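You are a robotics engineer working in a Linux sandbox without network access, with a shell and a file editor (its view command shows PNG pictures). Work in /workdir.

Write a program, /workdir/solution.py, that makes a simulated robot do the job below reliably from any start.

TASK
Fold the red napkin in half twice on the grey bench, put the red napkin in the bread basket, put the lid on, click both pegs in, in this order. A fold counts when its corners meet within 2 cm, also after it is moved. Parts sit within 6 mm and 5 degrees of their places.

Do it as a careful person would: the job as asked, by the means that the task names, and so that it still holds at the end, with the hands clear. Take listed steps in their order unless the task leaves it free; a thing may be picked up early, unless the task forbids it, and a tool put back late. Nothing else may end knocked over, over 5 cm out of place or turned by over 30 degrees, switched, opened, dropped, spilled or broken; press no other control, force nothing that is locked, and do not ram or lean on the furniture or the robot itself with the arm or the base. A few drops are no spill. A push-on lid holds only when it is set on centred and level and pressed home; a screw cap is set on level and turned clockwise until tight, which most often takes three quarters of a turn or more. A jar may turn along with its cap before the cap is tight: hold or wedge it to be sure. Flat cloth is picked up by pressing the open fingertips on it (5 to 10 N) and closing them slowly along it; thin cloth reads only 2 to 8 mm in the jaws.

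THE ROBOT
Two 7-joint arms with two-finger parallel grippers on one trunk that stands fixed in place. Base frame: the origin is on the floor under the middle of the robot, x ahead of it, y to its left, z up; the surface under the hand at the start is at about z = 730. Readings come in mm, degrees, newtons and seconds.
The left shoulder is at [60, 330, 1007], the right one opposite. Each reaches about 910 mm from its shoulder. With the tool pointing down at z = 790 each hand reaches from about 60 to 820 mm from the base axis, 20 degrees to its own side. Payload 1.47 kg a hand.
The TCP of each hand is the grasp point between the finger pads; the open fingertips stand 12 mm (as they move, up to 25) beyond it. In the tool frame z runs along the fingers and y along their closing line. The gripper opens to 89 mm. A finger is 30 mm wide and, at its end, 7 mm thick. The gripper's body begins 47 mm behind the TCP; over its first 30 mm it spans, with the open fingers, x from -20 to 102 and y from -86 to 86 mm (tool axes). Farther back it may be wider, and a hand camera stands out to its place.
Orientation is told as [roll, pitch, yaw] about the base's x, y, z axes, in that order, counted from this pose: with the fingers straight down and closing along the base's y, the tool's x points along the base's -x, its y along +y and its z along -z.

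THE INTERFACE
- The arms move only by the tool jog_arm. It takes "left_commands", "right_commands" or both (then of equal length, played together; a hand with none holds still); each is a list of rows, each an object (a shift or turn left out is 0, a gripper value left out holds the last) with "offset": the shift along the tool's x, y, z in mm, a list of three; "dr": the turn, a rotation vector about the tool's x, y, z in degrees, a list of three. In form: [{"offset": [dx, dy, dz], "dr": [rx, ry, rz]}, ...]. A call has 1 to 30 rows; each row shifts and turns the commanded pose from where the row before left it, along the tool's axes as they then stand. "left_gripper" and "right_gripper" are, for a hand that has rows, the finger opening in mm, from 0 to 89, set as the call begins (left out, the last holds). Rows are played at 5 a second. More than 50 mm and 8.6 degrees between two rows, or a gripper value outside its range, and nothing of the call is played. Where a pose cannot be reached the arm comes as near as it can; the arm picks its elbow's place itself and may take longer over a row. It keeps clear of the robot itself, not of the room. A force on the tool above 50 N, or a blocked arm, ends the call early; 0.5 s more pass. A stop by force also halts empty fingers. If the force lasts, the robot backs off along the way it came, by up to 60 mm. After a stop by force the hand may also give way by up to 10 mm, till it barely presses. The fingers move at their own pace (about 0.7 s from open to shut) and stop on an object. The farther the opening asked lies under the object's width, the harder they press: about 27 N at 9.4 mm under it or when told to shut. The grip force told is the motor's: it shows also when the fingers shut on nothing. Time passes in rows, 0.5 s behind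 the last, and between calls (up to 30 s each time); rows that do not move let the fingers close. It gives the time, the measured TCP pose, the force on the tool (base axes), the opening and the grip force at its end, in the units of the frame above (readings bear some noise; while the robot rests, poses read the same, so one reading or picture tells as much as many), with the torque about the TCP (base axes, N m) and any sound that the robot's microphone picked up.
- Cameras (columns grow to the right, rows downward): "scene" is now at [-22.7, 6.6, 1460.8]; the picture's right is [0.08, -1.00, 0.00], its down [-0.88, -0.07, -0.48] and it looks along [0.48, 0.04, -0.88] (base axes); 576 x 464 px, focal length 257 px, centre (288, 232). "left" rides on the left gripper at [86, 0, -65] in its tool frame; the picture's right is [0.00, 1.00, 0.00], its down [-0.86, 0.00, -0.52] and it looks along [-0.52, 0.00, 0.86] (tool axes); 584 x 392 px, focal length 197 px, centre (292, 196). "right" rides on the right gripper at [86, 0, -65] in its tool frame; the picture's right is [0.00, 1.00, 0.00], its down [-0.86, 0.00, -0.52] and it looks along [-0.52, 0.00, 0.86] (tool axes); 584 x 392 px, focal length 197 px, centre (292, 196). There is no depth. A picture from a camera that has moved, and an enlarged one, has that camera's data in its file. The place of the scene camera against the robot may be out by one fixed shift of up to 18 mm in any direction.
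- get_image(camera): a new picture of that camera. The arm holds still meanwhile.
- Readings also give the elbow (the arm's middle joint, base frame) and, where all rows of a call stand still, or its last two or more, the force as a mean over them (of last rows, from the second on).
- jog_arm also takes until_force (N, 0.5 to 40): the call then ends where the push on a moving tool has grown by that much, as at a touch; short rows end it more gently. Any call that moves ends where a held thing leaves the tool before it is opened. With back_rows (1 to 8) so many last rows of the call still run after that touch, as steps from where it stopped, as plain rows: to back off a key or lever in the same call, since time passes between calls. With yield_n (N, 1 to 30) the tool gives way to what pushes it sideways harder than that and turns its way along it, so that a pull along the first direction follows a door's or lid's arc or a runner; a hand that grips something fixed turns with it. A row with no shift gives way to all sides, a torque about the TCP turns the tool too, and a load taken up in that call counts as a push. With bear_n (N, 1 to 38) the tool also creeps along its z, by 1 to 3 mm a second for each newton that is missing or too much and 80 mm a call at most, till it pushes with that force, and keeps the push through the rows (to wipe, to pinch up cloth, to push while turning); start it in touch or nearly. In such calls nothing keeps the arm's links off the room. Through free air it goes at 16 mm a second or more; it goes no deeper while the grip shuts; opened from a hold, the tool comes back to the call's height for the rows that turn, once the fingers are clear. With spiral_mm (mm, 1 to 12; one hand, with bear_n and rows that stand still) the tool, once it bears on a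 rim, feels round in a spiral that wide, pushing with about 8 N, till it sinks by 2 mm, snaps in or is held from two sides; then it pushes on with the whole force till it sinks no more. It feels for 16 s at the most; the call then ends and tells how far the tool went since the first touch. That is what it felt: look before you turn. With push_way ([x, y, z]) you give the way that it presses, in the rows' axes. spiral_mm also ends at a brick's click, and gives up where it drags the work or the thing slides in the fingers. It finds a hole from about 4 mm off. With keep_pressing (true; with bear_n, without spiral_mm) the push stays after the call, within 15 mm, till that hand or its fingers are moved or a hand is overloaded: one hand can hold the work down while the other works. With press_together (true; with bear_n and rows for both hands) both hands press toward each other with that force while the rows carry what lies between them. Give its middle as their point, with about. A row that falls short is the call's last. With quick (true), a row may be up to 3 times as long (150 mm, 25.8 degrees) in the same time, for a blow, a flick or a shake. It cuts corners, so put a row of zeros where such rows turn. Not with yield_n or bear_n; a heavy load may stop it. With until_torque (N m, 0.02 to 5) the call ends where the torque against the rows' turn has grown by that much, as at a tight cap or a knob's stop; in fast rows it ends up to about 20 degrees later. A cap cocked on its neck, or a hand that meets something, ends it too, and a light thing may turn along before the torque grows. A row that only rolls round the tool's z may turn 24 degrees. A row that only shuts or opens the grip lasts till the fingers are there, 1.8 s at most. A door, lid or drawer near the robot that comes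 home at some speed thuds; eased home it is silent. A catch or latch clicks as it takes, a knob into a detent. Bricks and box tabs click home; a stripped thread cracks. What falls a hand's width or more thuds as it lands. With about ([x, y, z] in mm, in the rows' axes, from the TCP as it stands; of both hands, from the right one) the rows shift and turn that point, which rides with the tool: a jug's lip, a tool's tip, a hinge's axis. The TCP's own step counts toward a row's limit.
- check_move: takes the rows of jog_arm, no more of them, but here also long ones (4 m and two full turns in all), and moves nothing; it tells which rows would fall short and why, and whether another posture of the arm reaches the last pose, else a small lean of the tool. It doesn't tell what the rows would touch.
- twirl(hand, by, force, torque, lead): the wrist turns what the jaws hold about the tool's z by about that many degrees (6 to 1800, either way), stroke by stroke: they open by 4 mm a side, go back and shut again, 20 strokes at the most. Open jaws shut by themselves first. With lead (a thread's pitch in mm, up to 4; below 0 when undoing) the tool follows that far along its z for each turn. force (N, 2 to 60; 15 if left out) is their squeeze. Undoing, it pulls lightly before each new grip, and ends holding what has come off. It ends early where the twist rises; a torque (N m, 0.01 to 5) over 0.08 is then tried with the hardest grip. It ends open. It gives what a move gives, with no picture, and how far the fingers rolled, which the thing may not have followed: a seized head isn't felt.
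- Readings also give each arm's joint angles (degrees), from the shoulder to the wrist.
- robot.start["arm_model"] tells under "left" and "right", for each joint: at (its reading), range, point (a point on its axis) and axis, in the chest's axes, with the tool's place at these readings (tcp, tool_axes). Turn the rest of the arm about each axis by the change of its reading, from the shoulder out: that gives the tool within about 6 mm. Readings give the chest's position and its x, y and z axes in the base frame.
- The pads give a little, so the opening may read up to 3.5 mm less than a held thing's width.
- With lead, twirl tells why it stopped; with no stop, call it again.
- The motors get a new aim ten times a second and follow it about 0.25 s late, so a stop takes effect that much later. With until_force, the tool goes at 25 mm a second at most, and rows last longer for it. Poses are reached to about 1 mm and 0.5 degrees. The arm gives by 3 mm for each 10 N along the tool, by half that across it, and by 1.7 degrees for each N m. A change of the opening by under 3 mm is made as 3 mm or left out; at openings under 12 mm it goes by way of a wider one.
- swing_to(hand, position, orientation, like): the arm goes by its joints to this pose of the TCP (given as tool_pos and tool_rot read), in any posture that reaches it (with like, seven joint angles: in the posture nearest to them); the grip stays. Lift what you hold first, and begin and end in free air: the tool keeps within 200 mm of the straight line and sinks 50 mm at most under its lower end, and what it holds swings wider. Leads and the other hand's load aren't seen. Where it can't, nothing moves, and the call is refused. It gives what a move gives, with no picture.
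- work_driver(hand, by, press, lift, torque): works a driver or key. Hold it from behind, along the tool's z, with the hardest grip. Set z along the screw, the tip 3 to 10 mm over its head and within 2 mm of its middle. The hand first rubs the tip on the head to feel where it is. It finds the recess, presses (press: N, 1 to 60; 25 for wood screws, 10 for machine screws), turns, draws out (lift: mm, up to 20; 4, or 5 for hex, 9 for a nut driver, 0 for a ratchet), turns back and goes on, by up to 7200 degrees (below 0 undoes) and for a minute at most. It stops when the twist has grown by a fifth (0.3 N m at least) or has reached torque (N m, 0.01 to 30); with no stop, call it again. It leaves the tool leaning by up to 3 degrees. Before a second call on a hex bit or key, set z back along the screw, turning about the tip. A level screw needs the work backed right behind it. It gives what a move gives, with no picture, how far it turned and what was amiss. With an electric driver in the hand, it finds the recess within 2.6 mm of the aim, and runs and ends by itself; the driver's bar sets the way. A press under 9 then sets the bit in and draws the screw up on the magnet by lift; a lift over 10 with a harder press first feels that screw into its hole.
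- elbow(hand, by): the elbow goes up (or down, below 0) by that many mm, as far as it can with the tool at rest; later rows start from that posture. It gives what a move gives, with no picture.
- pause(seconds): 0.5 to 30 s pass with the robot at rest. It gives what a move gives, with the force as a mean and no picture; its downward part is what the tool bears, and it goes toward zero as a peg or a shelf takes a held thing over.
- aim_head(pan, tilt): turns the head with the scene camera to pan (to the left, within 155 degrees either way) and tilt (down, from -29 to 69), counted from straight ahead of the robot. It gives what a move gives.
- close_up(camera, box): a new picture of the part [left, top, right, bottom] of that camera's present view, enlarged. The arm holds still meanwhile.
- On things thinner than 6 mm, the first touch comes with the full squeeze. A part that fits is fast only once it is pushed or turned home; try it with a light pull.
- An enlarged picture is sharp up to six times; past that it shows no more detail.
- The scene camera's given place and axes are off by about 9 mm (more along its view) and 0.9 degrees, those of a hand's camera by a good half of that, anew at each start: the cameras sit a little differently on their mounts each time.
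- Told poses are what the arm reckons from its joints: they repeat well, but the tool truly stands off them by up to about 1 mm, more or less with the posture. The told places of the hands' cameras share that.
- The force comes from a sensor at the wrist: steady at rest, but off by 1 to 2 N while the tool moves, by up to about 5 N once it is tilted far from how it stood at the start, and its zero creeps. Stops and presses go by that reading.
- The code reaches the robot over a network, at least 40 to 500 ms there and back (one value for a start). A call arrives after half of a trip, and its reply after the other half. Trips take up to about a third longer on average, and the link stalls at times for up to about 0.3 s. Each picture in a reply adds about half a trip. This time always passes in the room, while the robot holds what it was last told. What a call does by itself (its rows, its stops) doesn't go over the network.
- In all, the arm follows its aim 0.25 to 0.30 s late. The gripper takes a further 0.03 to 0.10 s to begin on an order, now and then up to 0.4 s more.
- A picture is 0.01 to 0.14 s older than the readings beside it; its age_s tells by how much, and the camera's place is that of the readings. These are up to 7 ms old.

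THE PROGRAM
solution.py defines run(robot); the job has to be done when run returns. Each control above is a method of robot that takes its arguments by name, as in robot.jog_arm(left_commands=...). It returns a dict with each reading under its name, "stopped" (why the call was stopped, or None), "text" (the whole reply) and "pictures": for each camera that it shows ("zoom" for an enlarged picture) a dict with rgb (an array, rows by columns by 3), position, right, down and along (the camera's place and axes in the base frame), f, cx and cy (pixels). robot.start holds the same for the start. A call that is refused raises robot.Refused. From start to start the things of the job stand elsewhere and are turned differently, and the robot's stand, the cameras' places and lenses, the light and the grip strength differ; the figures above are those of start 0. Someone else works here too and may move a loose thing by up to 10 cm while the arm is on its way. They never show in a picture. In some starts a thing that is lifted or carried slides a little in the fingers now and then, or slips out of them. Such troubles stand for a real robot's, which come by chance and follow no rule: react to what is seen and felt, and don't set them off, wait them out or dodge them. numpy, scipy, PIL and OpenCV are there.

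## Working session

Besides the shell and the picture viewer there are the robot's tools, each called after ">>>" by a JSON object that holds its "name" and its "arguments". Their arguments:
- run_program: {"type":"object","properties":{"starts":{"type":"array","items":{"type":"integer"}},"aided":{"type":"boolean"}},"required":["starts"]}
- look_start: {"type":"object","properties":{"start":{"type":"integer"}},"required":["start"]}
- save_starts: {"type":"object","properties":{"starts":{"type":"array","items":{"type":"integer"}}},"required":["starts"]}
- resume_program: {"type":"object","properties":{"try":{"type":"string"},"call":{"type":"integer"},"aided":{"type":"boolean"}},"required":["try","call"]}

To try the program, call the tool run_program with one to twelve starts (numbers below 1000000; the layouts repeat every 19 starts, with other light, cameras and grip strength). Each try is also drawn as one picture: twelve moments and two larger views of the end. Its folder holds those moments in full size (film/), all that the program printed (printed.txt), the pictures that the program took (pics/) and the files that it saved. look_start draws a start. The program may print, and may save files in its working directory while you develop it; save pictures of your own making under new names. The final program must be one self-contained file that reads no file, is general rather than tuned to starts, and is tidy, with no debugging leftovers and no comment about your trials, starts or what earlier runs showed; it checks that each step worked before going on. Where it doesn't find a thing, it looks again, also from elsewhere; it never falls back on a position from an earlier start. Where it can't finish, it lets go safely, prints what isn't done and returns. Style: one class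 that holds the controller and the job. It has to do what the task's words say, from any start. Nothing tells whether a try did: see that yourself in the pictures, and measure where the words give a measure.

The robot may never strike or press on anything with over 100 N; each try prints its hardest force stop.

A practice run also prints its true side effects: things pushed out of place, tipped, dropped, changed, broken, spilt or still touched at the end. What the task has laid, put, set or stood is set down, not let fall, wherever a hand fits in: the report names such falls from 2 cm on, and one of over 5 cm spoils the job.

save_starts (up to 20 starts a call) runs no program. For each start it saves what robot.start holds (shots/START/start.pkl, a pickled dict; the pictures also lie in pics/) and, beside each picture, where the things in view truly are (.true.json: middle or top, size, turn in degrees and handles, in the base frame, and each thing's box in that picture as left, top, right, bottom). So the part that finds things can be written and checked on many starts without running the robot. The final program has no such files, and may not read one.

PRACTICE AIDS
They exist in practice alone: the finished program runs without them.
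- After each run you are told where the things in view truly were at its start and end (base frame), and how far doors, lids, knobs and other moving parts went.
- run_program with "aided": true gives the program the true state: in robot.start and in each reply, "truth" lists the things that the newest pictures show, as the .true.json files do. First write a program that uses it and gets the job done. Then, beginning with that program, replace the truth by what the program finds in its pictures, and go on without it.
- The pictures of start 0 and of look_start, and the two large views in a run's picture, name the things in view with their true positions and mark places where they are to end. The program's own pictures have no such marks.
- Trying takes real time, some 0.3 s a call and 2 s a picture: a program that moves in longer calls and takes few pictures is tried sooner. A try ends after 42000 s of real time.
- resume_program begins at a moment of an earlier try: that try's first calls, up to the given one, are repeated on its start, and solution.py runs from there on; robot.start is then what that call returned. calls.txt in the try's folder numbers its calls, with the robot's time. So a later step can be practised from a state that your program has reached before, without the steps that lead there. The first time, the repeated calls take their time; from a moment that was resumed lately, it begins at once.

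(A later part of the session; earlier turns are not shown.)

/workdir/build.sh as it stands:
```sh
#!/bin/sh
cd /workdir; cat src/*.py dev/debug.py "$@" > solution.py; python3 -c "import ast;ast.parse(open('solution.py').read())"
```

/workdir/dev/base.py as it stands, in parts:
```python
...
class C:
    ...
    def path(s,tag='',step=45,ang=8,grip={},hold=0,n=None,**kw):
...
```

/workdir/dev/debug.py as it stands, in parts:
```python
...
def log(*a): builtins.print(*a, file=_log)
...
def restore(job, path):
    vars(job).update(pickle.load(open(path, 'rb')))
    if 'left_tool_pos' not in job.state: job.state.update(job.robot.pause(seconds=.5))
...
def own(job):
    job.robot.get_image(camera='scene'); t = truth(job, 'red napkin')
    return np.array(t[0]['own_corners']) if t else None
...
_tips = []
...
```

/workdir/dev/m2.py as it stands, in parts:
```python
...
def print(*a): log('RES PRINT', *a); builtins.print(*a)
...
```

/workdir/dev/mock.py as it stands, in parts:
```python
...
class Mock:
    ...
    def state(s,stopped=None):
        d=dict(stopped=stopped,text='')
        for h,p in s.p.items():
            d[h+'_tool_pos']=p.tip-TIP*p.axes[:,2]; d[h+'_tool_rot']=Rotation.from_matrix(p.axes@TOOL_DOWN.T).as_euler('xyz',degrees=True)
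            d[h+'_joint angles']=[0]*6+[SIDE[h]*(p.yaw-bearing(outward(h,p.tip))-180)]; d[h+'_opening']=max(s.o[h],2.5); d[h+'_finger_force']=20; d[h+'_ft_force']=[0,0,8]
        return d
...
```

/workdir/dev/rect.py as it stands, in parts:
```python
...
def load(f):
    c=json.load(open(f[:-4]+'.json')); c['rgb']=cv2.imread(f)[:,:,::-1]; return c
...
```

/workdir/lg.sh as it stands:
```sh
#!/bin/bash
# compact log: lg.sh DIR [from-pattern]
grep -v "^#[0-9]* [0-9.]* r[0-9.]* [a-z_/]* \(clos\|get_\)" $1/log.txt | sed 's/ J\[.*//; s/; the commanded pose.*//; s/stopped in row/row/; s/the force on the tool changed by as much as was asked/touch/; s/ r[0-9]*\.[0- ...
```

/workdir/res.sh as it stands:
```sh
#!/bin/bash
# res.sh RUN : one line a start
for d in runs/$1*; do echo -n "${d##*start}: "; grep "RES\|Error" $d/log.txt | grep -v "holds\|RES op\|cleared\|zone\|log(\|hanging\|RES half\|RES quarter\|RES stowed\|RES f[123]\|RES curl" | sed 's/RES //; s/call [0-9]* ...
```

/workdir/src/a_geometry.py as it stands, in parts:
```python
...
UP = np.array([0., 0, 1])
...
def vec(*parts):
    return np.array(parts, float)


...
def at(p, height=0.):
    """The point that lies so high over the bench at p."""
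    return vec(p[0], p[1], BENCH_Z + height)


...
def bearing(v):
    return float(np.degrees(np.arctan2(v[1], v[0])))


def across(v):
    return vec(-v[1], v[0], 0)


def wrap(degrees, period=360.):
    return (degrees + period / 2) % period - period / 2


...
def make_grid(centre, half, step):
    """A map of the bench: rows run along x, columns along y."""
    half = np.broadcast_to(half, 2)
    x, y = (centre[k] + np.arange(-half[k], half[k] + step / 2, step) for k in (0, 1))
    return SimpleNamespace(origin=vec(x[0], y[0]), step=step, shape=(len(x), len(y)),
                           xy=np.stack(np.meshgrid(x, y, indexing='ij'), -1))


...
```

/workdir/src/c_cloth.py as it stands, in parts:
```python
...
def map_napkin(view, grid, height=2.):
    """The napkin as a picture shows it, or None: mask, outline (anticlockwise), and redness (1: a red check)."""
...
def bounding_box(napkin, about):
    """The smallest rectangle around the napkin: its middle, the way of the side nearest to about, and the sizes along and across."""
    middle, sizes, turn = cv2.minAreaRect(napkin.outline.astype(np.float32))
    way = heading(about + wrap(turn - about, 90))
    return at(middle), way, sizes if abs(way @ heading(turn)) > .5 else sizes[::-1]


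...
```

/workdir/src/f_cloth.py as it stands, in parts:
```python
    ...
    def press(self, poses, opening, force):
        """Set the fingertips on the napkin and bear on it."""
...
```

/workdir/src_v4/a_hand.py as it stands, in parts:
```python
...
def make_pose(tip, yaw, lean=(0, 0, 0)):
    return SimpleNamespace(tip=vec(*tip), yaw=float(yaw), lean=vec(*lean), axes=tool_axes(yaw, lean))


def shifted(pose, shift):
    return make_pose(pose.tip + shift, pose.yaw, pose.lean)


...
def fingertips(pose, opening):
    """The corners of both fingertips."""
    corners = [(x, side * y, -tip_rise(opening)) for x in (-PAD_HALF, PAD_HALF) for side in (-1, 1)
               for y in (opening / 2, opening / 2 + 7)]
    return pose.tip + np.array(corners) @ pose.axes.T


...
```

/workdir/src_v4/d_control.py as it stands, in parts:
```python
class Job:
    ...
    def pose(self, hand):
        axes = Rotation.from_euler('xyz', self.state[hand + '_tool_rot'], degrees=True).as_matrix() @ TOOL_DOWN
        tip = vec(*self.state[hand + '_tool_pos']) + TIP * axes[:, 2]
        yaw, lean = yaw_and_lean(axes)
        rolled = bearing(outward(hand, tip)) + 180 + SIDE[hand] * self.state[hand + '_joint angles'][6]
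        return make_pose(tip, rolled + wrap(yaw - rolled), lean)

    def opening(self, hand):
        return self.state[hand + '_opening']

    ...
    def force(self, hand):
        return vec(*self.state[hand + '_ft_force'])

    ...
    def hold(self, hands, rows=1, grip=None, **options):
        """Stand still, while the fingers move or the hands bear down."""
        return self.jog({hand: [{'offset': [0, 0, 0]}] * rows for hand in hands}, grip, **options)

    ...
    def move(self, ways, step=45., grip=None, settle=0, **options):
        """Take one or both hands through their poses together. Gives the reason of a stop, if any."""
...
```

```bash
cd /workdir; cat dev/tipsheet.py; python3 dev/tipsheet.py 3 1 104 105; ./res.sh 099; grep -l "scoop\|put_napkin" runs/*/log.txt | tr '\n' ' '
```

```text
import sys,glob,cv2,numpy as np
cols=int(sys.argv[1]); s=float(sys.argv[2]); ims=[]
for r in sys.argv[3:]:
    for d in sorted(glob.glob('/workdir/runs/'+r+'*')):
        row=[cv2.resize(cv2.imread(f),(int(584*s),int(392*s)),interpolation=cv2.INTER_AREA) for f in sorted(glob.glob(d+'/tip_*.png'))]
        ims+=row+[np.zeros((int(392*s),int(584*s),3),np.uint8)]*(-len(row)%cols)
cv2.imwrite('/workdir/view/m.png',np.vstack([np.hstack(ims[k:k+cols]) for k in range(0,len(ims),cols)]))
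19: p0s 0.3|p1 0.7|p1s 0.8|p2 0.98|p2s 1.0|curl c3 true 1.0 seen -1 dir 44|half true 13 seen 18|TOP|p1 0.97|p1s 1.0|curl c3 true 1.0 seen 1 dir -44|half true 2 seen 7|quarter true 50 seen 37|TOP|p1 0.53|TOP|p2 0.69|p2s 0.69|p3 0.83|p3s 0.87|
21: p0s 0.32|p1 0.6|p1s 0.6|TOP|!the napkin was not caught|p2s 0.67|TOP|!the napkin was not caught|p3s 0.72|p4 0.97|p4s 1.0|curl c1 true 2.0 seen 1 dir -45|half true 9 seen 11|quarter true 49 seen 47|TOP|p1 0.62|p1s 0.62|TOP|p2 0.63|p2s 0.63|TOP|p3 0.72|p3s 0.71|p4 0.95|p4s 0.98|p5 0.99|p5s 0.98|
22: p0s 0.2|!the peg was missed|p0s 0.2|p1 0.39|p2 0.48|p3 0.95|p3s 0.97|p4 0.97|p4s 0.97|p5 0.97|p5s 1.0|curl c3 true 21.0 seen 20 dir -45|FLIP|p6 0.92|p6s 0.92|p7 0.89|p7s 0.91|p8 0.99|p8s 1.0|curl c1 true 1.0 seen 1 dir 44|half true 9 seen 12|quarter true 41 seen 7|
25: p0s 0.27|p1 0.51|p2 0.95|p2s 1.0|curl c1 true 9.0 seen 7 dir -46|half true 7 seen 8|quarter true 23 seen 25|TOP|!the napkin was not caught|p1s 0.27|TOP|p2 0.49|p3 0.66|p3s 0.66|TOP|!the napkin was not caught|p4s 0.63|TOP|p5 0.87|p5s 0.99|curl c3 true 1.0 seen 0 dir -46|half true 12 seen 12|!the napkin slipped out|half true 26 seen 99|TOP|
27: p0s 0.3|p1 0.87|p1s 0.89|p2 0.87|p2s 0.89|p3 0.97|p3s 0.97|p4 1.0|curl c3 true 8.0 seen -1 dir 44|!the napkin was not caught|p4s 0.68|TOP|!the napkin was not caught|p5s 0.62|TOP|!the napkin was not caught|p6s 0.64|TOP|!the napkin was not caught|p7s 0.61|TOP|p8 0.87|p8s 0.96|curl c3 true 10.0 seen 3 dir 43|!the napkin was not caught|p8s 0.68|TOP|p9 0.92|p9s 0.97|curl c3 true 6.0 seen 0 dir 43|half true 29 seen 29|TOP|
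31: p0s 0.25|p1 0.51|p2 0.38|TOP|p3 0.46|p4 0.61|p4s 0.83|p5 0.97|p5s 0.96|p6 0.96|p6s 1.0|curl c2 true 5.0 seen 3 dir -45|half true 8 seen 10|quarter true 16 seen 29|TOP|!the napkin was not caught|p1s 0.21|TOP|!the napkin was not caught|p2s 0.21|TOP|
32: p0s 0.3|p1 0.71|p1s 0.89|!the peg was missed|p1s 0.89|!row 12 (right hand): the arm was blocked (hand on|p2s 0.73|!the napkin was not caught|p3s 0.77|p4 1.0|p4s 1.0|curl c1 true 1.0 seen -2 dir 45|half true 56 seen 22|TOP|!the napkin was not caught|p1s 0.5|TOP|p2 0.52|TOP|p3 0.86|p3s 0.97|p4 0.98|p4s 0.97|!the napkin was not caught|p5s 0.9|
33: p0s 0.3|p1 0.64|p1s 0.79|p2 0.98|p2s 1.0|curl c3 true 3.0 seen 1 dir 44|half true 2 seen 13|quarter true 13 seen 7|stowed true 11 seen 9|part True min 27|part True min 30|!something slipped out of a hand|part True min 38|!something slipped out of a hand|part True min 44|PRINT The job is done.|
34: p0s 0.29|!the peg was missed|p0s 0.29|p1 0.76|p1s 0.98|curl c1 true 3.0 seen 4 dir -47|half true 14 seen 14|quarter true 150 seen 99|TOP|p1 0.74|p1s 0.74|p2 0.5|TOP|!the napkin was not caught|!the lid or the basket is not seen|p3s 0.5|TOP|p4 0.71|p4s 0.86|p5 0.97|curl c1 true 10.0 seen 10 dir 43|half true 13 seen 13|quarter true 23 seen 19|TOP|
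35: p0s 0.3|!something slipped out of a hand|p0s 0.3|p1 0.63|p1s 0.63|TOP|p2 0.93|p2s 0.97|p3 0.98|p3s 0.99|p4 0.98|p4s 0.99|curl c1 true 1.0 seen -1 dir 43|half true 5 seen 9|quarter true 8 seen 11|p0s 0.23|TOP|p1 0.74|p1s 0.74|p2 0.96|
36: p0s 0.31|!the peg was missed|p0s 0.31|p1 0.81|p1s 0.97|curl c1 true 7.0 seen 3 dir -43|half true 12 seen 15|quarter true 18 seen 25|TOP|!the napkin was not caught|p1s 0.27|TOP|p2 0.57|p3 0.98|p3s 0.99|curl c1 true 22.0 seen 20 dir -45|FLIP|p4 0.99|p4s 1.0|p5 0.98|p5s 1.0|p6 1.0|p6s 1.0|p7 0.99|p7s 1.0|curl c2 true 1.0 seen -1 dir 45|!something slipped out of a hand|
37: p0s 0.27|p1 0.69|p1s 0.88|!the napkin was not caught|p2s 0.72|p3 0.87|p3s 0.89|p4 0.99|curl c1 true 1.0 seen 5 dir -45|half true 5 seen 9|quarter true 9 seen 12|p0s 0.23|TOP|p1 0.26|TOP|p2 0.35|p3 0.37|TOP|
runs/043_start30/log.txt runs/043_start35/log.txt runs/058_start20/log.txt runs/058_start21/log.txt runs/058_start22/log.txt runs/058_start24/log.txt runs/058_start26/log.txt runs/058_start27/log.txt runs/058_start28/log.txt runs/058_start29/log.txt runs/058_start30/log.txt runs/058_start31/log.txt runs/062_start28/log.txt runs/063_start24/log.txt runs/089_start20/log.txt runs/089_start24/log.txt runs/089_start26/log.txt runs/089_start29/log.txt runs/089_start30/log.txt runs/095_start24/log.txt runs/099_start22/log.txt runs/099_start33/log.txt runs/099_start35/log.txt runs/099_start37/log.txt runs/104_start19/log.txt runs/105_start19/log.txt 
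```

View /workdir/view/m.png

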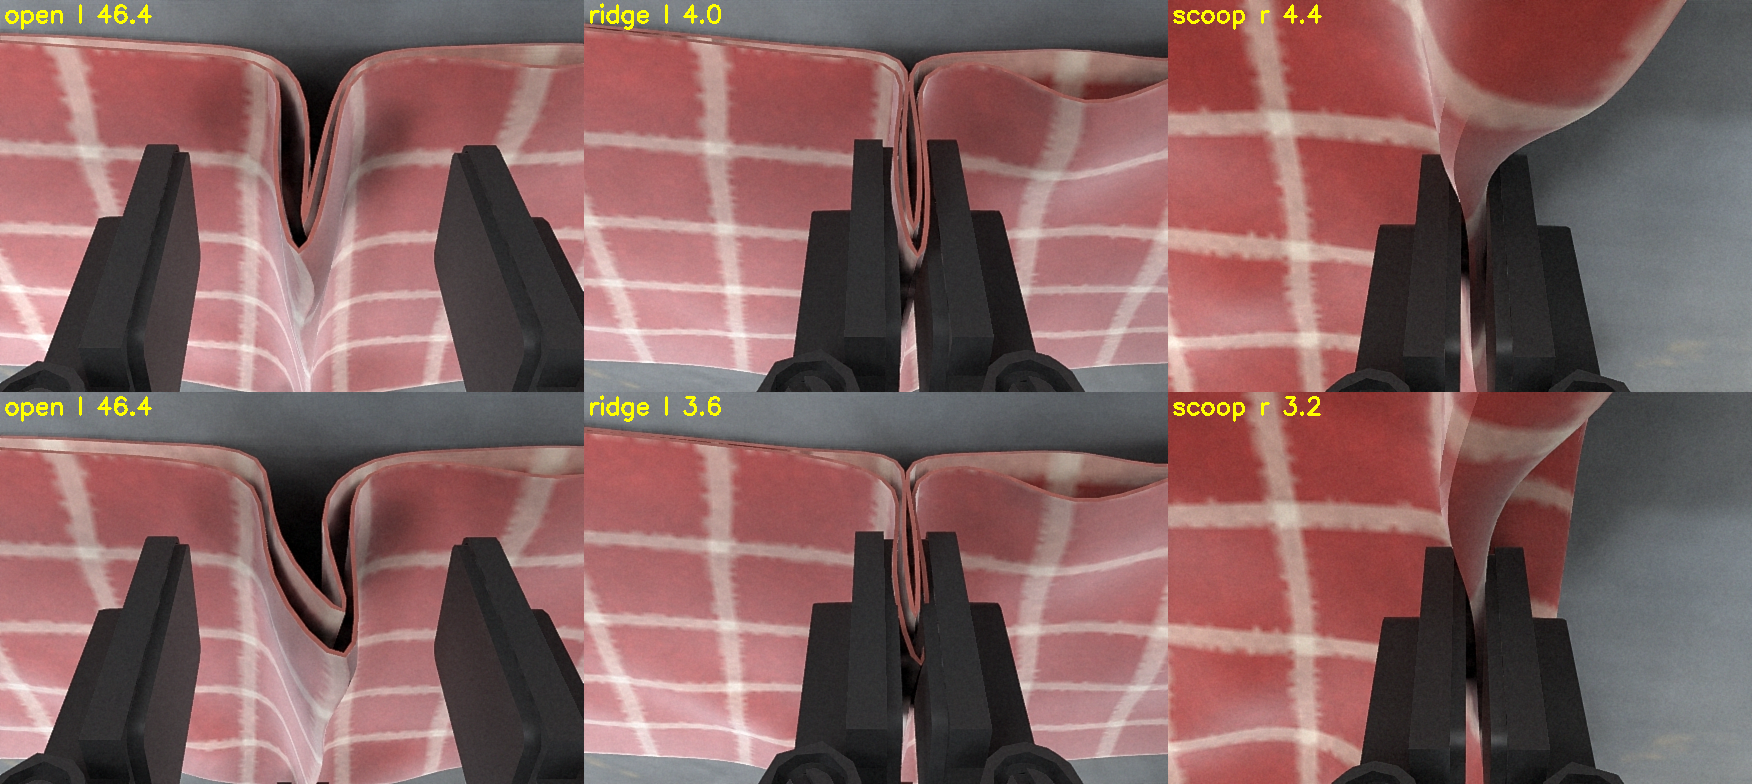

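```bash
cd /workdir; for d in runs/089_start20 runs/089_start24 runs/089_start26 runs/089_start29 runs/089_start30 runs/095_start24 runs/099_start22 runs/099_start33 runs/099_start35 runs/099_start37; do echo "== $d"; ./lg.sh $d | grep -A5 "put_napkin/pinch/press/hold\|put_napkin/.*press/hold" | cut -c1-200 | head -8; grep "stowed" $d/log.txt | grep RES | head -3; done
```

```text
== runs/089_start20
#130 305.8 put_napkin/pinch/press/hold right=2 bear_n=8 r [505.6 -65.6 717.2] y49 F[-4.1, -1.8, 10.5][-0.06, 0.13, -0.03] o89.2/0
#131 311.5 advance_napkin/put_napkin/pinch/hold right=1 rightG=0.0 bear_n=8 r [507.2 -65.3 730.1] y49 F[-0.7, -0.5, 8.9][-0.1, 0.1, 0.0] o4.3/6
#132 312.4 advance_napkin/put_napkin/pinch right=1 r [505.3 -66.1 737.1] y49 F[0.2, 0.2, -0.4] o4.3/7
RES op [4.3]
#133 318.1 advance_napkin/put_napkin right=25 r [ 416.2 -388.1 821.4] y145 F[-0.3, 0.0, -0.3] o4.3/7
#134 321.5 advance_napkin/put_napkin right=13 r [ 542.6 -478. 740.4] y145 F[0.5, -0.1, -0.1] o4.3/6
RES stowed call 145 t 339 sides 20 4 7 13 diag 16 11 open 0.22 top 41.0
RES === stowed 20
== runs/089_start24
#88 190.7 put_napkin/pinch/press/hold right=2 bear_n=8 r [553.6 -69.8 717.9] y-132 F[-5.0, -4.2, 12.4][-0.07, 0.13, -0.01] o89.2/0
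#89 194.1 advance_napkin/put_napkin/pinch/hold right=1 rightG=0.0 bear_n=8 r [556.8 -69.3 730.5] y-132 F[2.0, -1.0, 7.5][-0.1, 0.0, 0.04] o4.0/28
#90 194.9 advance_napkin/put_napkin/pinch right=1 r [553. -69.4 736.6] y-132 F[0.0, 0.0, -0.4] o4.0/28
RES op [4.0]
#91 199.1 advance_napkin/put_napkin right=18 r [ 651.2 -344.4 820.4] y-86 F[-0.1, 0.4, -0.3] o4.0/28
#92 202.3 advance_napkin/put_napkin right=13 r [ 658.8 -500.3 740.9] y-86 l[-0. -1.] F[-0.2, -0.4, 0.4] o4.0/28
--
#211 480.0 put_napkin/pinch/press/hold right=2 bear_n=8 r [555.7 -68.9 718. ] y-130 F[-0.1, -2.1, 5.9][0.01, -0.13, -0.04] o89.5/2
RES stowed call 101 t 215 sides 16 9 8 20 diag 14 12 open 0.21 top 45.0
RES === stowed 20
RES stowed call 226 t 510 sides 8 5 3 10 diag 9 8 open 0.23 top 41.0
== runs/089_start26
#100 229.1 put_napkin/pinch/press/hold right=2 bear_n=8 r [507.8 -16.9 717.2] y-131 F[-4.1, -3.2, 10.0][-0.02, 0.09, 0.0] o89.3/2
#101 232.8 advance_napkin/put_napkin/pinch/hold right=1 rightG=0.0 bear_n=8 r [508.2 -14.6 730.1] y-131 F[-1.9, 1.8, 7.6][-0.05, 0.08, -0.05] o4.0/28
#102 233.6 advance_napkin/put_napkin/pinch right=1 r [506.4 -17.5 737.1] y-131 F[0.0, 0.5, -0.1] o3.6/28
RES op [3.6]
#103 237.7 advance_napkin/put_napkin right=17 r [ 557.6 -243. 819.6] y-76 F[0.0, 0.7, 0.0] o3.6/28
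#104 241.0 advance_napkin/put_napkin right=13 r [ 594. -392.9 739.8] y-76 F[0.3, 0.5, 1.1] o3.6/28
RES stowed call 113 t 255 sides 11 11 5 5 diag 7 15 open 0.23 top 46.0
RES === stowed 15
== runs/089_start29
#97 229.5 put_napkin/pinch/press/hold right=2 bear_n=8 r [502.2 -63.1 717.9] y-131 F[-3.9, -3.7, 11.3][-0.03, 0.07, 0.0] o89.2/1
#98 232.6 advance_napkin/put_napkin/pinch/hold right=1 rightG=0.0 bear_n=8 r [502.6 -61. 730.7] y-131 F[-0.4, 0.9, 7.2][0.0, -0.08, 0.03] o5.6/21
#99 233.6 advance_napkin/put_napkin/pinch right=1 r [501.5 -63.3 738.1] y-131 F[-0.5, 0.3, 0.0] o5.6/21
RES op [5.6]
#100 238.0 advance_napkin/put_napkin right=18 r [ 563.7 -315.7 821.1] y-70 F[-0.6, 0.2, -0.2] o5.2/20
#101 241.4 advance_napkin/put_napkin right=13 r [ 616.6 -460.9 740.3] y-70 F[-0.4, -0.1, 0.5] o5.2/20
RES stowed call 112 t 260 sides 5 3 6 10 diag 4 7 open 0.24 top 39.0
RES === stowed 10
== runs/089_start30
#126 286.9 put_napkin/pinch/press/hold right=2 bear_n=8 r [559.6 -72.8 717.3] y-129 F[-1.6, -1.1, 7.9][0.16, 0.08, 0.07] o89.1/2
#127 292.6 advance_napkin/put_napkin/pinch/hold right=1 rightG=0.0 bear_n=8 r [560.8 -72.4 730. ] y-130 F[0.6, 1.0, 7.0][0.05, 0.02, 0.03] o4.9/6
#128 293.5 advance_napkin/put_napkin/pinch right=1 r [558.7 -74.2 735.8] y-130 F[0.1, -0.2, 0.1] o4.3/5
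RES op [4.3]
#129 298.4 advance_napkin/put_napkin right=21 r [ 586.6 -320.5 821.3] y-42 F[0.1, 0.1, -0.2] o4.3/5
#130 301.7 advance_napkin/put_napkin right=13 r [ 700.6 -426.6 741.1] y-43 F[0.5, -0.2, 0.6] o4.3/5
RES stowed call 140 t 317 sides 1 12 9 5 diag 13 4 open 0.23 top 41.0
RES === stowed 13
== runs/095_start24
RES stowed call 28 t 217 sides 23 27 6 5 diag 8 28 open 0.27 top 25.0
== runs/099_start22
#250 564.2 put_napkin/pinch/press/hold right=2 bear_n=8 r [ 550. -101.2 729.2] y177 F[-1.6, 0.3, 6.3][0.21, 0.02, 0.03] o46.9/1
#251 566.0 advance_napkin/put_napkin/pinch/hold right=1 rightG=0.0 bear_n=8 r [ 551.3 -102.7 731.4] y177 l[1. 0.] F[0.4, -0.4, 8.3][0.06, 0.09, -0.03] o1.5/28
#252 566.9 advance_napkin/put_napkin/pinch right=1 r [ 549.1 -103.1 738.1] y177 F[0.2, -0.3, 0.4] o1.5/28
RES op [1.5]
#253 573.8 advance_napkin/put_napkin right=30 r [ 424.6 -478.3 773.2] y134 l[-5. -5.] F[0.0, -0.3, 0.2] o1.5/28
#254 575.0 advance_napkin/put_napkin right=3 r [ 410.8 -492. 742.7] y134 l[-7. -7.] F[0.3, -0.6, 2.1] o1.5/28
== runs/099_start33
#126 306.3 put_napkin/pinch/press/hold right=2 bear_n=8 r [ 548.6 -126.6 729.7] y-177 F[-1.8, 0.3, 6.7][0.2, 0.05, 0.05] o46.4/1
#127 308.6 advance_napkin/put_napkin/pinch/hold right=1 rightG=0.0 bear_n=8 r [ 549.8 -125.6 731.9] y-177 l[0. 1.] F[-0.6, 0.5, 9.1][0.1, 0.03, 0.01] o4.8/28
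#128 309.7 advance_napkin/put_napkin/pinch right=1 r [ 548.1 -128.4 739.1] y-177 F[-0.1, 0.0, 0.0] o4.8/28
RES op [4.8]
#129 316.6 advance_napkin/put_napkin right=30 r [ 378.5 -456.2 772.8] y-163 l[ 2. -7.] F[0.7, 0.2, 0.2] o4.8/28
#130 318.0 advance_napkin/put_napkin right=3 r [ 384.8 -475.7 741.4] y-163 l[ 3. -9.] F[0.8, -0.3, 1.8] o4.8/28
RES stowed call 136 t 329 sides 4 7 8 9 diag 8 11 open 0.25 top 30.0
RES === stowed true 11 seen 9
== runs/099_start35
#167 428.3 put_napkin/pinch/press/hold right=2 bear_n=8 r [593.8 -61.6 729.5] y-177 l[0. 1.] F[-1.3, 0.1, 5.6][0.18, -0.02, 0.02] o46.6/1
#168 430.4 advance_napkin/put_napkin/pinch/hold right=1 rightG=0.0 bear_n=8 r [594.1 -59.8 731.9] y-177 l[0. 1.] F[0.2, 2.2, 7.0][0.11, -0.07, -0.01] o3.0/28
#169 431.5 advance_napkin/put_napkin/pinch right=1 r [593.4 -63.2 738.5] y-177 l[0. 1.] F[-0.4, 0.0, -0.1] o3.0/28
RES op [3.0]
#170 437.9 advance_napkin/put_napkin right=27 r [ 486.9 -406.8 742.1] y169 l[ -2. -10.] F[-0.4, -0.3, 0.1] o3.0/28
#171 439.4 advance_napkin/put_napkin/let_go/hold right=1 rightG=40.0 r [ 487. -406.6 742.1] y170 l[ -2. -10.] F[-0.4, -0.2, 0.0] o39.6/0
== runs/099_start37
#165 350.8 put_napkin/pinch/press/hold right=2 bear_n=8 r [598.7 -80.1 729.9] y-176 F[-1.4, 0.1, 5.6][0.12, 0.05, 0.02] o46.8/1
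#166 352.8 advance_napkin/put_napkin/pinch/hold right=1 rightG=0.0 bear_n=8 r [600. -79.7 732. ] y-176 F[0.1, 1.2, 7.7][-0.01, 0.05, 0.0] o2.8/25
#167 353.6 advance_napkin/put_napkin/pinch right=1 r [597.9 -82.2 738.4] y-176 F[0.0, -0.1, -0.3] o2.8/25
RES op [2.8]
#168 360.4 advance_napkin/put_napkin right=30 r [ 507.1 -487.4 773.6] y-178 l[ 0. -7.] F[-0.2, 0.2, -0.4] o2.8/25
#169 361.6 advance_napkin/put_napkin right=3 r [ 508. -508. 743.] y-178 l[ 1. -10.] F[0.1, 0.1, 0.5] o2.8/25
```

```bash
cd /workdir; ls dev; grep -n "scoop" -l dev/*.py; for r in 090 091 092 093 094 095 096 097 098; do ls -d runs/$r* | head -3 | tr '\n' ' '; done; echo; for d in runs/09[0-8]*; do echo "$d: $(grep 'RES' $d/log.txt | grep -v 'RES op\|holds' | tail -4 | cut -c1-150 | tr '\n' '|')"; done | cut -c1-520
```

```text
base.py
cal.py
cal2.py
cop.py
corn.py
curls.py
cv.py
dat.py
debug.py
e1.py
e10.py
e11.py
e12.py
e13.py
e14.py
e15.py
e16.py
e17.py
e18.py
e19.py
e2.py
e20.py
e3.py
e4.py
e5.py
e6.py
e7.py
e8.py
e9.py
ed.py
f2.py
film.py
joints.py
k1.py
k2.py
k3.py
k4.py
k5.py
kb.py
layers.py
lib.py
looks.py
m1.py
m2.py
mock.py
mounts.pkl
off.py
pre.py
r1.py
r2.py
r3.py
r4.py
r5.py
rect.py
s1.py
seq.py
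sheet.py
sill.py
t1.py
t10.py
t11.py
t12.py
t13.py
t14.py
t2.py
t20.py
t21.py
t22.py
t23.py
t3.py
t4.py
t5.py
t6.py
t7.py
t8.py
t9.py
tags.py
tipsheet.py
v.py
variant
x1.py
x2.py
y1.py
y2.py
zoomc.py
dev/m2.py
dev/x1.py
runs/090_start24 runs/091_start24 runs/092_start24 runs/093_start24 runs/094_start24 runs/095_start24 runs/096_start24 runs/097_start25 runs/098_start25 
runs/090_start24: RES (108, 25) 22 mean -90 8 (-7,-6,-3) (-2,2,-3) (-2,1,2) (11,1,3) op 3.6|RES (95, 10) 21 mean -96 8 (-6,-7,-3) (-2,2,-3) (-2,1,2) (10,2,3) op 3.6|RES left    20 mean -97 8 (-6,-7,-3) (-1,3,-3) (-1,1,2) (10,1,4) op 49.6|RES stowed call 31 t 219 sides 20 12 5 11 diag 11 13 open 0.21 top 49.0|
runs/091_start24: RES (60, 65) 39 mean -128 6 (3,-25,2) (-3,10,-1) (-4,13,-1) (4,1,0) op 3.1|RES (95, 10) 36 mean -95 6 (4,-23,0) (-4,11,-1) (-6,11,-1) (6,0,3) op 3.1|RES left    36 mean -97 6 (4,-23,-1) (-4,11,-1) (-6,11,-1) (6,0,3) op 50.4|RES stowed call 31 t 222 sides 24 17 2 36 diag 36 16 open 0.2 top 48.0|
runs/092_start24: RES pressed 30 mean -105 9 (-8,-15,-4) (0,0,-3) (0,12,4) (7,2,3) op 0.0|RES slid    31 mean -124 8 (-7,-15,-3) (0,0,-2) (0,13,3) (6,2,3) op 0.0|RES off     30 mean -123 9 (-7,-15,-4) (0,0,-4) (0,12,4) (7,3,4) op 0.0|RES stowed call 51 t 247 sides 25 12 15 17 diag 30 11 open 0.23 top 43.0|
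runs/093_start24: RES (60, 22) 24 mean -137 19 (-2,7,7) (1,6,1) (-3,-2,-1) (5,-11,-7) op 3.1|RES (95, 10) 32 mean -102 7 (-8,12,-2) (1,5,-1) (-1,-3,2) (8,-14,2) op 3.1|RES left    31 mean -102 7 (-8,12,-2) (1,5,-1) (-1,-4,2) (8,-13,2) op 49.9|RES stowed call 29 t 218 sides 31 13 10 11 diag 18 21 open 0.22 top 47.0|
runs/094_start24: RES (30, 50, 5) 20 mean -103 7 (-4,0,-2) (-4,3,-2) (-5,1,2) (14,-4,2) op 2.9|RES (66, 10, 10) 20 mean -76 7 (-3,0,-2) (-5,3,-2) (-5,1,1) (13,-4,2) op 2.9|RES left    18 mean -78 7 (-2,0,-2) (-4,3,-2) (-5,1,2) (12,-3,2) op 39.6|RES stowed call 29 t 214 sides 15 18 4 4 diag 5 18 open 0.26 top 28.0|
runs/095_start24: RES (30, 50, 5) 25 mean -112 21 (-4,2,-3) (-5,4,3) (-4,2,6) (13,-9,-6) op 11.2|RES (56, 10, 10) 29 mean -94 8 (-2,1,-3) (-7,4,-3) (-7,2,2) (17,-9,3) op 11.2|RES left    28 mean -105 8 (-2,2,-3) (-6,4,-3) (-7,2,2) (16,-9,3) op 40.0|RES stowed call 28 t 217 sides 23 27 6 5 diag 8 28 open 0.27 top 25.0|
runs/096_start24: RES (30, 50, 5) 10 mean -90 7 (-3,0,-2) (2,2,-2) (1,3,1) (0,-5,3) op 7.6|RES (66, 10, 10) 11 mean -68 8 (-1,0,-3) (1,3,-3) (0,3,2) (-1,-5,4) op 7.6|RES left    11 mean -68 8 (-1,0,-3) (1,3,-3) (0,3,2) (-1,-5,4) op 39.6|RES stowed call 24 t 211 sides 8 8 5 5 diag 6 11 open 0.27 top 16.0|
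runs/097_start25: RES astride z [1.0, 15.0, 1.0, 6.0] diag 449 [660. -81.]|RES pinched 1.6 z [1.0, 19.0, 1.0, 6.0] diag 444 [656. -79.]|RES after pinch z [1.0, 17.0, 1.0, 6.0] diag 460 [670. -87.]|RES c call 38 t 216 sides 331 327 340 334 diag 481 460 open 0.99 top 17.0|
runs/098_start25: RES pinched 2.4 z [1.0, 0.0, 4.0, 6.0] diag 437 [ 700. -148.]|RES after pinch z [1.0, 1.0, 5.0, 6.0] diag 442 [ 698. -157.]|RES stretched z [1.0, 2.0, 1.0, 6.0] diag 469 [ 733. -181.]|RES c call 59 t 302 sides 338 332 297 337 diag 453 469 open 0.96 top 32.0|
```

```bash
cd /workdir; cat dev/x1.py; for r in 094 095 096; do grep RES runs/${r}_start24/log.txt | cut -c1-130; tail -45 runs/${r}_start24/solution.py | grep -n "def main" -A22 | head -0; done; diff <(tail -60 runs/094_start24/solution.py) <(tail -60 runs/096_start24/solution.py); diff <(tail -60 runs/095_start24/solution.py) <(tail -60 runs/096_start24/solution.py)
```

```text
def run_no(): return int(os.path.basename(os.getcwd()).split('_')[0])
def stack(job, tag, out):
    Q = own(job)
    if Q is None: log('RES', tag, 'no truth'); return
    Q = Q[job.order]; m = Q.mean(0); d = Q - m
    log('RES', tag.ljust(7), int(spatial.distance.pdist(Q).max()), 'mean', int((m - job.basket.centre) @ out), int(m[2] - 730), ' '.join('(%d,%d,%d)' % (q @ out, q @ across(out), q[2]) for q in d), 'op', job.opening('right'))
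def put(job, napkin, path, depth=27, op=89, force=8, pitch=0):
    self = job
    centre, way, sizes = bounding_box(napkin, 0)
    out = -unit(way + across(way))
    place = centre - (sizes[0] / 2 - 4) * way - (sizes[1] / 2 - 4) * across(way) - depth * out
    basket, options = self.basket.centre, []
    for entry in (heading(self.basket.yaw + turn) for turn in (45, 135, 225, 315)):
        toward = bearing(basket - 215 * entry - place)
        bends = wrap(toward - bearing(out)), wrap(bearing(entry) - toward)
        for flip in (0, 180):
            pick = self.cloth_pose('right', place, bearing(out) + flip)
            aim = lambda along, height, entry=entry, yaw=pick.yaw + sum(bends): self.aim('right', at(basket + along * entry, height), yaw, 89)
            cost = abs(bends[0]) + abs(bends[1]) + 400 * (abs(aim(0, 0).yaw - pick.yaw - sum(bends)) > 1)
            cost += self.strain('right', shifted(pick, UP * 3), 89) + sum(self.strain('right', aim(*step), 30, [self.basket]) for step in ((-215, 105), (105, 25)))
            options.append((cost, pick, aim, entry, bends))
    _, pick, aim, entry, bends = min(options, key=lambda option: option[0])
    log('RES bends', bends); stack(job, 'before', out)
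    self.make_room('right', place)
    self.pinch({'right': pick}, op, force); stack(job, 'pinched', out)
    for leg in path:
        self.go({'right': [shifted(pick, UP * s[1] + s[2] * out) if s[0] == 'p' else aim(*s) for s in leg]}, step=22.); stack(job, str(leg[-1]), entry)
    self.let_go('right', 50, 90.); stack(job, 'left', entry)
    job._view = job.look('right', at(job.basket.centre, 8), 170, 400); keep(job, 'stowed', basket=job.basket); mark(job, 'stowed')
STATES = {24: ('quarter82', [0, 3, 2, 1]), 20: ('quarter124', [0, 3, 2, 1]), 23: ('quarter161', [1, 0, 3, 2])}
def main(job):
    name, job.order = STATES[start_no()]; restore(job, '../089_start%d/state_%s.pkl' % (start_no(), name))
    nap = job.view_napkin(); job.locate('right', job.basket)
    put(job, nap, *VARIANT)

def nudge(job, inside, force, gain=1., layer=3):
    Q = own(job)[job.order]; out = -unit(at(Q.mean(0)) - job.basket.centre)
    want = at(Q[:3].mean(0)) - at(Q[layer]); place = at(Q[layer] + inside * out, 8)
    pose = min((job.cloth_pose('right', place, bearing(out) + t) for t in (90, 270)), key=lambda p: wrist_yaw('right', place, p.yaw)[1])
    job.press({'right': pose}, 0, force); log('RES pressed', job.pose('right').tip[2] - 730, job.force('right'), 'want', want @ out, want @ across(out)); stack(job, 'pressed', out)
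    job.move({'right': shifted(job.pose('right'), gain * want)}, step=4., bear_n=force); stack(job, 'slid', out)
    job.go({'right': shifted(job.pose('right'), UP * 40)}); stack(job, 'off', out)
def nudges(job):
    nudge(job, 30, 3); job._view = job.look('right', at(job.basket.centre, 8), 170, 400); keep(job, 'stowed', basket=job.basket)
    nudge(job, 30, 2, 2); job._view = job.look('right', at(job.basket.centre, 8), 170, 400); keep(job, 'stowed', basket=job.basket)
def scoop(self, hand, pose, inward, op, force, gain):
    self.press({hand: pose}, op, force); log('RES press', self.pose(hand).tip[2] - 730, self.force(hand))
    for width in list(np.arange(op - 12, 13, -12)) + [0]:
        self.move({hand: shifted(self.pose(hand), inward * gain * (self.opening(hand) - max(width, 4)) / 2)}, grip=width, bear_n=force, settle=1)
    self.hold([hand], 1, grip=0, bear_n=force); log('RES moved', (self.pose(hand).tip - pose.tip) @ inward, self.pose(hand).tip[2] - 730)
    self.taken[hand] = pose
    self.move({hand: shifted(self.pose(hand), UP * 12)}); tips(self, 'scoop')
def put2(job, napkin, path, op=50, outside=8, force=8, lat=0, gain=1., edge=0):
    self = job
    centre, way, sizes = bounding_box(napkin, 0); out = -across(way) if edge else -way; r = sizes[edge] / 2 + outside - op / 2
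    place = centre + r * out - lat * across(out); basket = self.basket.centre
    entry = min((heading(self.basket.yaw + t) for t in (0, 90, 180, 270)), key=lambda e: norm(basket - 280 * e - self.zone))
    turn = wrap(bearing(entry) - bearing(out), 360)
    yaw = min((bearing(out) + 90, bearing(out) - 90), key=lambda y: max(wrist_yaw('right', place, y)[1], wrist_yaw('right', basket, y + turn)[1]) + 400 * (abs(wrist_yaw('right', basket, y + turn)[0] - wrist_yaw('right', place, y)[0] - turn) > 1))
    pick = self.cloth_pose('right', place, yaw)
    aim = lambda along, height, lean=0: make_pose(at(basket + along * entry - lat * across(entry), height), pick.yaw + turn, lean * entry)
    log('RES turn', turn, pick.yaw); stack(job, 'before', out)
    self.make_room('right', place)
    (scoop(self, 'right', pick, -out, op, force, gain) if gain else (self.pinch({'right': pick}, op, force), tips(self, 'scoop'))); stack(job, 'pinched', out); r -= gain * op / 2
    goal = basket - 200 * entry - r * entry
    self.go({'right': [make_pose(at(centre + s * (goal - centre) + r * heading(bearing(out) + s * turn), 20), pick.yaw + s * turn) for s in np.linspace(0, 1, 7)]}, step=22.); stack(job, 'turned', entry)
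    for leg in path:
        self.go({'right': [aim(*s) for s in leg]}, step=22.); stack(job, str(leg[-1]), entry)
    self.let_go('right', 40, 90.); stack(job, 'left', entry)
    job._view = job.look('right', at(job.basket.centre, 8), 170, 400); keep(job, 'stowed', basket=job.basket); mark(job, 'stowed')
def main(job):
    name, job.order = STATES[start_no()]; restore(job, '../089_start%d/state_%s.pkl' % (start_no(), name))
    nap = job.view_napkin(); job.locate('right', job.basket)
    VARIANT[0](job, nap, *VARIANT[1:])
RES turn 135.8555298585677 93.0153691768646
RES before  11 mean -66 2 (2,0,-1) (-4,3,-1) (-2,0,0) (3,-2,4) op 32.4
RES op [2.9]
RES pinched 19 mean -56 3 (0,0,-2) (-6,3,-2) (-4,0,1) (11,-3,3) op 2.9
RES turned  21 mean -352 3 (-1,-1,-2) (-4,6,-2) (-5,3,1) (11,-7,2) op 2.9
RES (-185, 85) 21 mean -295 3 (0,-1,-2) (-5,4,-2) (-6,1,2) (12,-4,2) op 2.9
RES (-110, 95) 21 mean -217 2 (0,-1,-1) (-6,3,-1) (-6,1,1) (13,-3,2) op 2.9
RES (-40, 75) 22 mean -164 7 (0,-1,-6) (-1,3,-5) (-2,1,-4) (4,-3,15) op 2.9
RES (30, 50, 5) 20 mean -103 7 (-4,0,-2) (-4,3,-2) (-5,1,2) (14,-4,2) op 2.9
RES (66, 10, 10) 20 mean -76 7 (-3,0,-2) (-5,3,-2) (-5,1,1) (13,-4,2) op 2.9
RES left    18 mean -78 7 (-2,0,-2) (-4,3,-2) (-5,1,2) (12,-3,2) op 39.6
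RES stowed call 29 t 214 sides 15 18 4 4 diag 5 18 open 0.26 top 28.0
RES turn 135.84833799609567 93.0153691768646
RES before  11 mean -67 2 (2,0,-1) (-4,3,-1) (-2,0,0) (3,-2,4) op 32.4
RES press 0.0017134408864194484 [ 0.1 -0.7  5.6]
RES moved 23.40826095462104 3.0007615372087457
RES pinched 10 mean -71 2 (2,0,-1) (-3,3,-1) (-2,0,0) (2,-2,3) op 12.8
RES turned  20 mean -350 3 (-1,-1,-2) (-2,6,-2) (-3,4,2) (7,-10,2) op 11.2
RES (30, 50, 5) 25 mean -112 21 (-4,2,-3) (-5,4,3) (-4,2,6) (13,-9,-6) op 11.2
RES (56, 10, 10) 29 mean -94 8 (-2,1,-3) (-7,4,-3) (-7,2,2) (17,-9,3) op 11.2
RES left    28 mean -105 8 (-2,2,-3) (-6,4,-3) (-7,2,2) (16,-9,3) op 40.0
RES stowed call 28 t 217 sides 23 27 6 5 diag 8 28 open 0.27 top 25.0
RES turn 45.72578280573475 183.14918565750125
RES before  11 mean -488 2 (0,-2,-1) (3,4,-1) (0,2,0) (-2,-3,4) op 32.4
RES op [7.9]
RES pinched 10 mean -474 3 (-2,-2,-2) (3,4,-2) (0,2,0) (0,-3,3) op 7.9
RES turned  10 mean -286 3 (-2,-1,-2) (4,2,-2) (0,2,0) (-1,-4,3) op 7.6
RES (30, 50, 5) 10 mean -90 7 (-3,0,-2) (2,2,-2) (1,3,1) (0,-5,3) op 7.6
RES (66, 10, 10) 11 mean -68 8 (-1,0,-3) (1,3,-3) (0,3,2) (-1,-5,4) op 7.6
RES left    11 mean -68 8 (-1,0,-3) (1,3,-3) (0,3,2) (-1,-5,4) op 39.6
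RES stowed call 24 t 211 sides 8 8 5 5 diag 6 11 open 0.27 top 16.0
1,7d0
<     centre, way, sizes = bounding_box(napkin, 0)
<     out = -unit(way + across(way))
<     place = centre - (sizes[0] / 2 - 4) * way - (sizes[1] / 2 - 4) * across(way) - depth * out
<     basket, options = self.basket.centre, []
<     for entry in (heading(self.basket.yaw + turn) for turn in (45, 135, 225, 315)):
<         toward = bearing(basket - 215 * entry - place)
<         bends = wrap(toward - bearing(out)), wrap(bearing(entry) - toward)
38c31,38
< def put2(job, napkin, path, op=50, outside=8, force=8, lat=0):
---
> def scoop(self, hand, pose, inward, op, force, gain):
>     self.press({hand: pose}, op, force); log('RES press', self.pose(hand).tip[2] - 730, self.force(hand))
>     for width in list(np.arange(op - 12, 13, -12)) + [0]:
>         self.move({hand: shifted(self.pose(hand), inward * gain * (self.opening(hand) - max(width, 4)) / 2)}, grip=width, bear_n=force, settle=1)
>     self.hold([hand], 1, grip=0, bear_n=force); log('RES moved', (self.pose(hand).tip - pose.tip) @ inward, self.pose(hand).tip[2] - 730)
>     self.taken[hand] = pose
>     self.move({hand: shifted(self.pose(hand), UP * 12)}); tips(self, 'scoop')
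> def put2(job, napkin, path, op=50, outside=8, force=8, lat=0, gain=1., edge=0):
40,41c40,41
<     centre, way, sizes = bounding_box(napkin, 0); out = -way; r = sizes[0] / 2 + outside - op / 2
<     place = centre + r * out + lat * across(way); basket = self.basket.centre
---
>     centre, way, sizes = bounding_box(napkin, 0); out = -across(way) if edge else -way; r = sizes[edge] / 2 + outside - op / 2
>     place = centre + r * out - lat * across(out); basket = self.basket.centre
49c49
<     self.pinch({'right': pick}, op, force); stack(job, 'pinched', out)
---
>     (scoop(self, 'right', pick, -out, op, force, gain) if gain else (self.pinch({'right': pick}, op, force), tips(self, 'scoop'))); stack(job, 'pinched', out); r -= gain * op / 2
60c60
< VARIANT = [put2, [[(-185, 85)], [(-110, 95)], [(-40, 75)], [(30, 50, 5)], [(78, 25, 10), (66, 10, 10)]]]
---
> VARIANT = [put2, [[(-185, 85), (-110, 95), (-40, 75), (30, 50, 5)], [(78, 25, 10), (66, 10, 10)]], 46, 6, 8, 0, 0, 1]
38c38
< def put2(job, napkin, path, op=50, outside=8, force=8, lat=0, gain=1.):
---
> def put2(job, napkin, path, op=50, outside=8, force=8, lat=0, gain=1., edge=0):
40,41c40,41
<     centre, way, sizes = bounding_box(napkin, 0); out = -way; r = sizes[0] / 2 + outside - op / 2
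<     place = centre + r * out + lat * across(way); basket = self.basket.centre
---
>     centre, way, sizes = bounding_box(napkin, 0); out = -across(way) if edge else -way; r = sizes[edge] / 2 + outside - op / 2
>     place = centre + r * out - lat * across(out); basket = self.basket.centre
49c49
<     scoop(self, 'right', pick, -out, op, force, gain); stack(job, 'pinched', out); r -= gain * op / 2
---
>     (scoop(self, 'right', pick, -out, op, force, gain) if gain else (self.pinch({'right': pick}, op, force), tips(self, 'scoop'))); stack(job, 'pinched', out); r -= gain * op / 2
60c60
< VARIANT = [put2, [[(-185, 85), (-110, 95), (-40, 75), (30, 50, 5)], [(72, 25, 10), (56, 10, 10)]]]
---
> VARIANT = [put2, [[(-185, 85), (-110, 95), (-40, 75), (30, 50, 5)], [(78, 25, 10), (66, 10, 10)]], 46, 6, 8, 0, 0, 1]
```

```bash
cd /workdir; tail -12 runs/105_start19/calls.txt | cut -c1-160; grep -n "^#3[6-9]\|^#4[01]" runs/105_start19/log.txt | cut -c1-120; python3 - <<'E'
import pickle
from types import SimpleNamespace
L=pickle.load(open('/workdir/runs/105_start19/looks.pkl','rb'))
print([(l['tag'],l['call']) for l in L]); print(L[-1]['truth'])
E
```

```text
169 440.2 s jog_arm
170 444.0 s jog_arm
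171 444.4 s close_up
172 448.8 s jog_arm
173 451.4 s jog_arm
174 451.9 s close_up
175 456.4 s jog_arm
176 458.2 s jog_arm
177 459.6 s jog_arm
178 461.8 s jog_arm
179 462.9 s jog_arm
180 463.4 s close_up
83:#36 444.0 r7.2 advance_napkin/view_napkin/travel jog_ left=14 right=14
86:#37 444.0 r1.6 advance_napkin/view_napkin/picture clos camera=left box=[108, 0, 445, 226]
91:#38 448.8 r7.9 look/make_room/rest/travel jog_ left=14
93:#39 451.4 r4.9 advance_napkin/locate/look/travel jog_ right=8
95:#40 451.4 r1.6 advance_napkin/locate/look/picture clos camera=right box=[126, 2, 458, 225]
96:#41 456.4 r7.6 put_napkin/pinch/press/travel jog_ right=15 rightG=46.0
[('f1', 2), ('half', 2), ('f2', 37), ('quarter', 37)]
{'name': 'red napkin', 'centre': [541.0, 14.0, 732.0], 'corners': [[447.0, 89.0, 746.0], [458.0, -81.0, 738.0], [631.0, -71.0, 732.0], [619.0, 101.0, 732.0]], 'top_z': 746.0, 'own_corners': [[619.0, 101.0, 732.0], [616.0, 96.0, 731.0], [606.0, 100.0, 731.0], [617.0, 99.0, 733.0]], 'lies_open': 0.26}
```

```bash
cd /workdir; cat > dev/z1.py <<'E'
def run_no(): return int(os.path.basename(os.getcwd()).split('_')[0])
def saved_napkin(path):
    l = [l for l in pickle.load(open(path + '/looks.pkl', 'rb')) if l['tag'] == 'quarter'][-1]
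    v = SimpleNamespace(**vars(l['view'])); v.rgb = cv2.imdecode(v.rgb, 1)[:, :, ::-1].copy()
    return map_napkin(v, make_grid(at(l['truth']['centre']), (290, 250), 1.2))
def tips(job, tag, hands=('right',)):
    for h in hands:
        L = job.lens[h]; (u, v), f = L.centre, L.f
        rgb = job.robot.close_up(camera=h, box=[int(u - .36 * f), int(v + .05 * f), int(u + .36 * f), int(v + .53 * f)])['pictures']['zoom']['rgb']
        im = np.ascontiguousarray(np.asarray(rgb)[:, :, ::-1]); cv2.putText(im, f'{tag} {h[0]} {job.opening(h)}', (4, 22), 0, .8, (0, 255, 255), 2)
        _tips.append(im); cv2.imwrite('tip_%02d.png' % len(_tips), im)
def cop(job, tag):
    p = job.pose('right'); F = p.axes.T @ job.force('right'); T = p.axes.T @ vec(*job.state['right_torque']) * 1000
    low = fingertips(p, job.opening('right'))[:, 2] - 730
    log('RES', tag, 'op', job.opening('right'), 'lean', p.lean[:2].round(1), 'F', F.round(1), 'cop', round((T[0] + 23 * F[1]) / F[2]), 'tips', low.round(1))
def stack(job, tag, out):
    Q = own(job); m = Q.mean(0); d = Q - m
    log('RES', tag.ljust(7), int(spatial.distance.pdist(Q).max()), 'mean', m.round(), ' '.join('(%d,%d,%d)' % (q @ out, q @ across(out), q[2]) for q in d), 'op', job.opening('right'))
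def scoop(job, edge, out, yaw, thick, gain, outside=5, widths=(46, 34, 22), force=8):
    def posed(width):
        tilt = np.degrees(np.arcsin(thick / (width + 7)))
        return make_pose(edge + (outside - widths[0] / 2 - gain * (widths[0] - width) / 2) * out, yaw, -tilt * out)
    job.press({'right': posed(widths[0])}, widths[0], force); cop(job, 'pressed'); tips(job, 'pressed')
    for width in widths[1:]:
        p = posed(width); p.tip[2] = job.pose('right').tip[2]
        job.move({'right': p}, grip=width, bear_n=force, settle=1); cop(job, 'step'); tips(job, 'step')
    p = posed(widths[-1]); p.tip = job.pose('right').tip - gain * (widths[-1] - 6) / 2 * out
    job.move({'right': p}, step=3., grip=0, bear_n=force); job.hold(['right'], 1, grip=0, bear_n=force); cop(job, 'shut'); tips(job, 'shut')
    job.move({'right': shifted(job.pose('right'), UP * 12)}); tips(job, 'lifted'); stack(job, 'lifted', out)
def main(job):
    global JOB
    JOB = job; restore(job, '../105_start19/state_quarter37.pkl'); nap = saved_napkin('../105_start19')
    centre, way, sizes = bounding_box(nap, 0); out = -across(way); edge = centre + sizes[1] / 2 * out
    yaw = job.pose('right').yaw; yaw += wrap(bearing(out) + 90 - yaw, 180); log('RES', centre, sizes, yaw)
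    VARIANT(job, nap, edge, out, yaw)
def VARIANT(job, nap, edge, out, yaw):
    stack(job, 'before', out); scoop(job, edge, out, yaw, 3.5, 1., 7)
E
./build.sh dev/z1.py
```

```text
(no output)
```

>>> {"name": "resume_program", "arguments": {"try": "105_start19", "call": 175, "aided": true}}

```text
start 19: the program ran to its end; ended at 473 s after 15 calls; force stops 0; side effects: bread napkin is still touched; picture: runs/106_start19/film.png
truly, at the start (base frame, mm): red napkin middle [426.0, 38.0, 750.0], its own corners [[520.0, 85.0, 731.0], [451.0, -18.0, 731.0], [446.0, -89.0, 735.0], [336.0, 157.0, 731.0]], 30% lying open; grey bench top [475.0, 40.0, 730.0], turned -90.0 degrees; bread basket top [450.0, -345.0, 734.0], turned -55.0 degrees; bread basket middle [450.0, -345.0, 757.0], turned -55.0 degrees; woven basket lid middle [383.0, 411.0, 757.0], turned -104.0 degrees; red lid peg middle [394.0, 187.0, 740.0], turned 7.0 degrees; red lid peg middle [235.0, 171.0, 740.0], turned -21.0 degrees
truly, at the end (base frame, mm): red napkin middle [538.0, 20.0, 736.0], its own corners [[621.0, 100.0, 732.0], [618.0, 95.0, 731.0], [608.0, 100.0, 731.0], [617.0, 99.0, 733.0]], 23% lying open; grey bench top [475.0, 40.0, 730.0], turned -90.0 degrees; bread basket top [450.0, -345.0, 734.0], turned -55.0 degrees; bread basket middle [450.0, -345.0, 757.0], turned -55.0 degrees; woven basket lid middle [383.0, 411.0, 757.0], turned -104.0 degrees; red lid peg middle [625.0, 257.0, 741.0], turned -46.0 degrees; red lid peg middle [279.0, 253.0, 741.0], turned -46.0 degrees
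```

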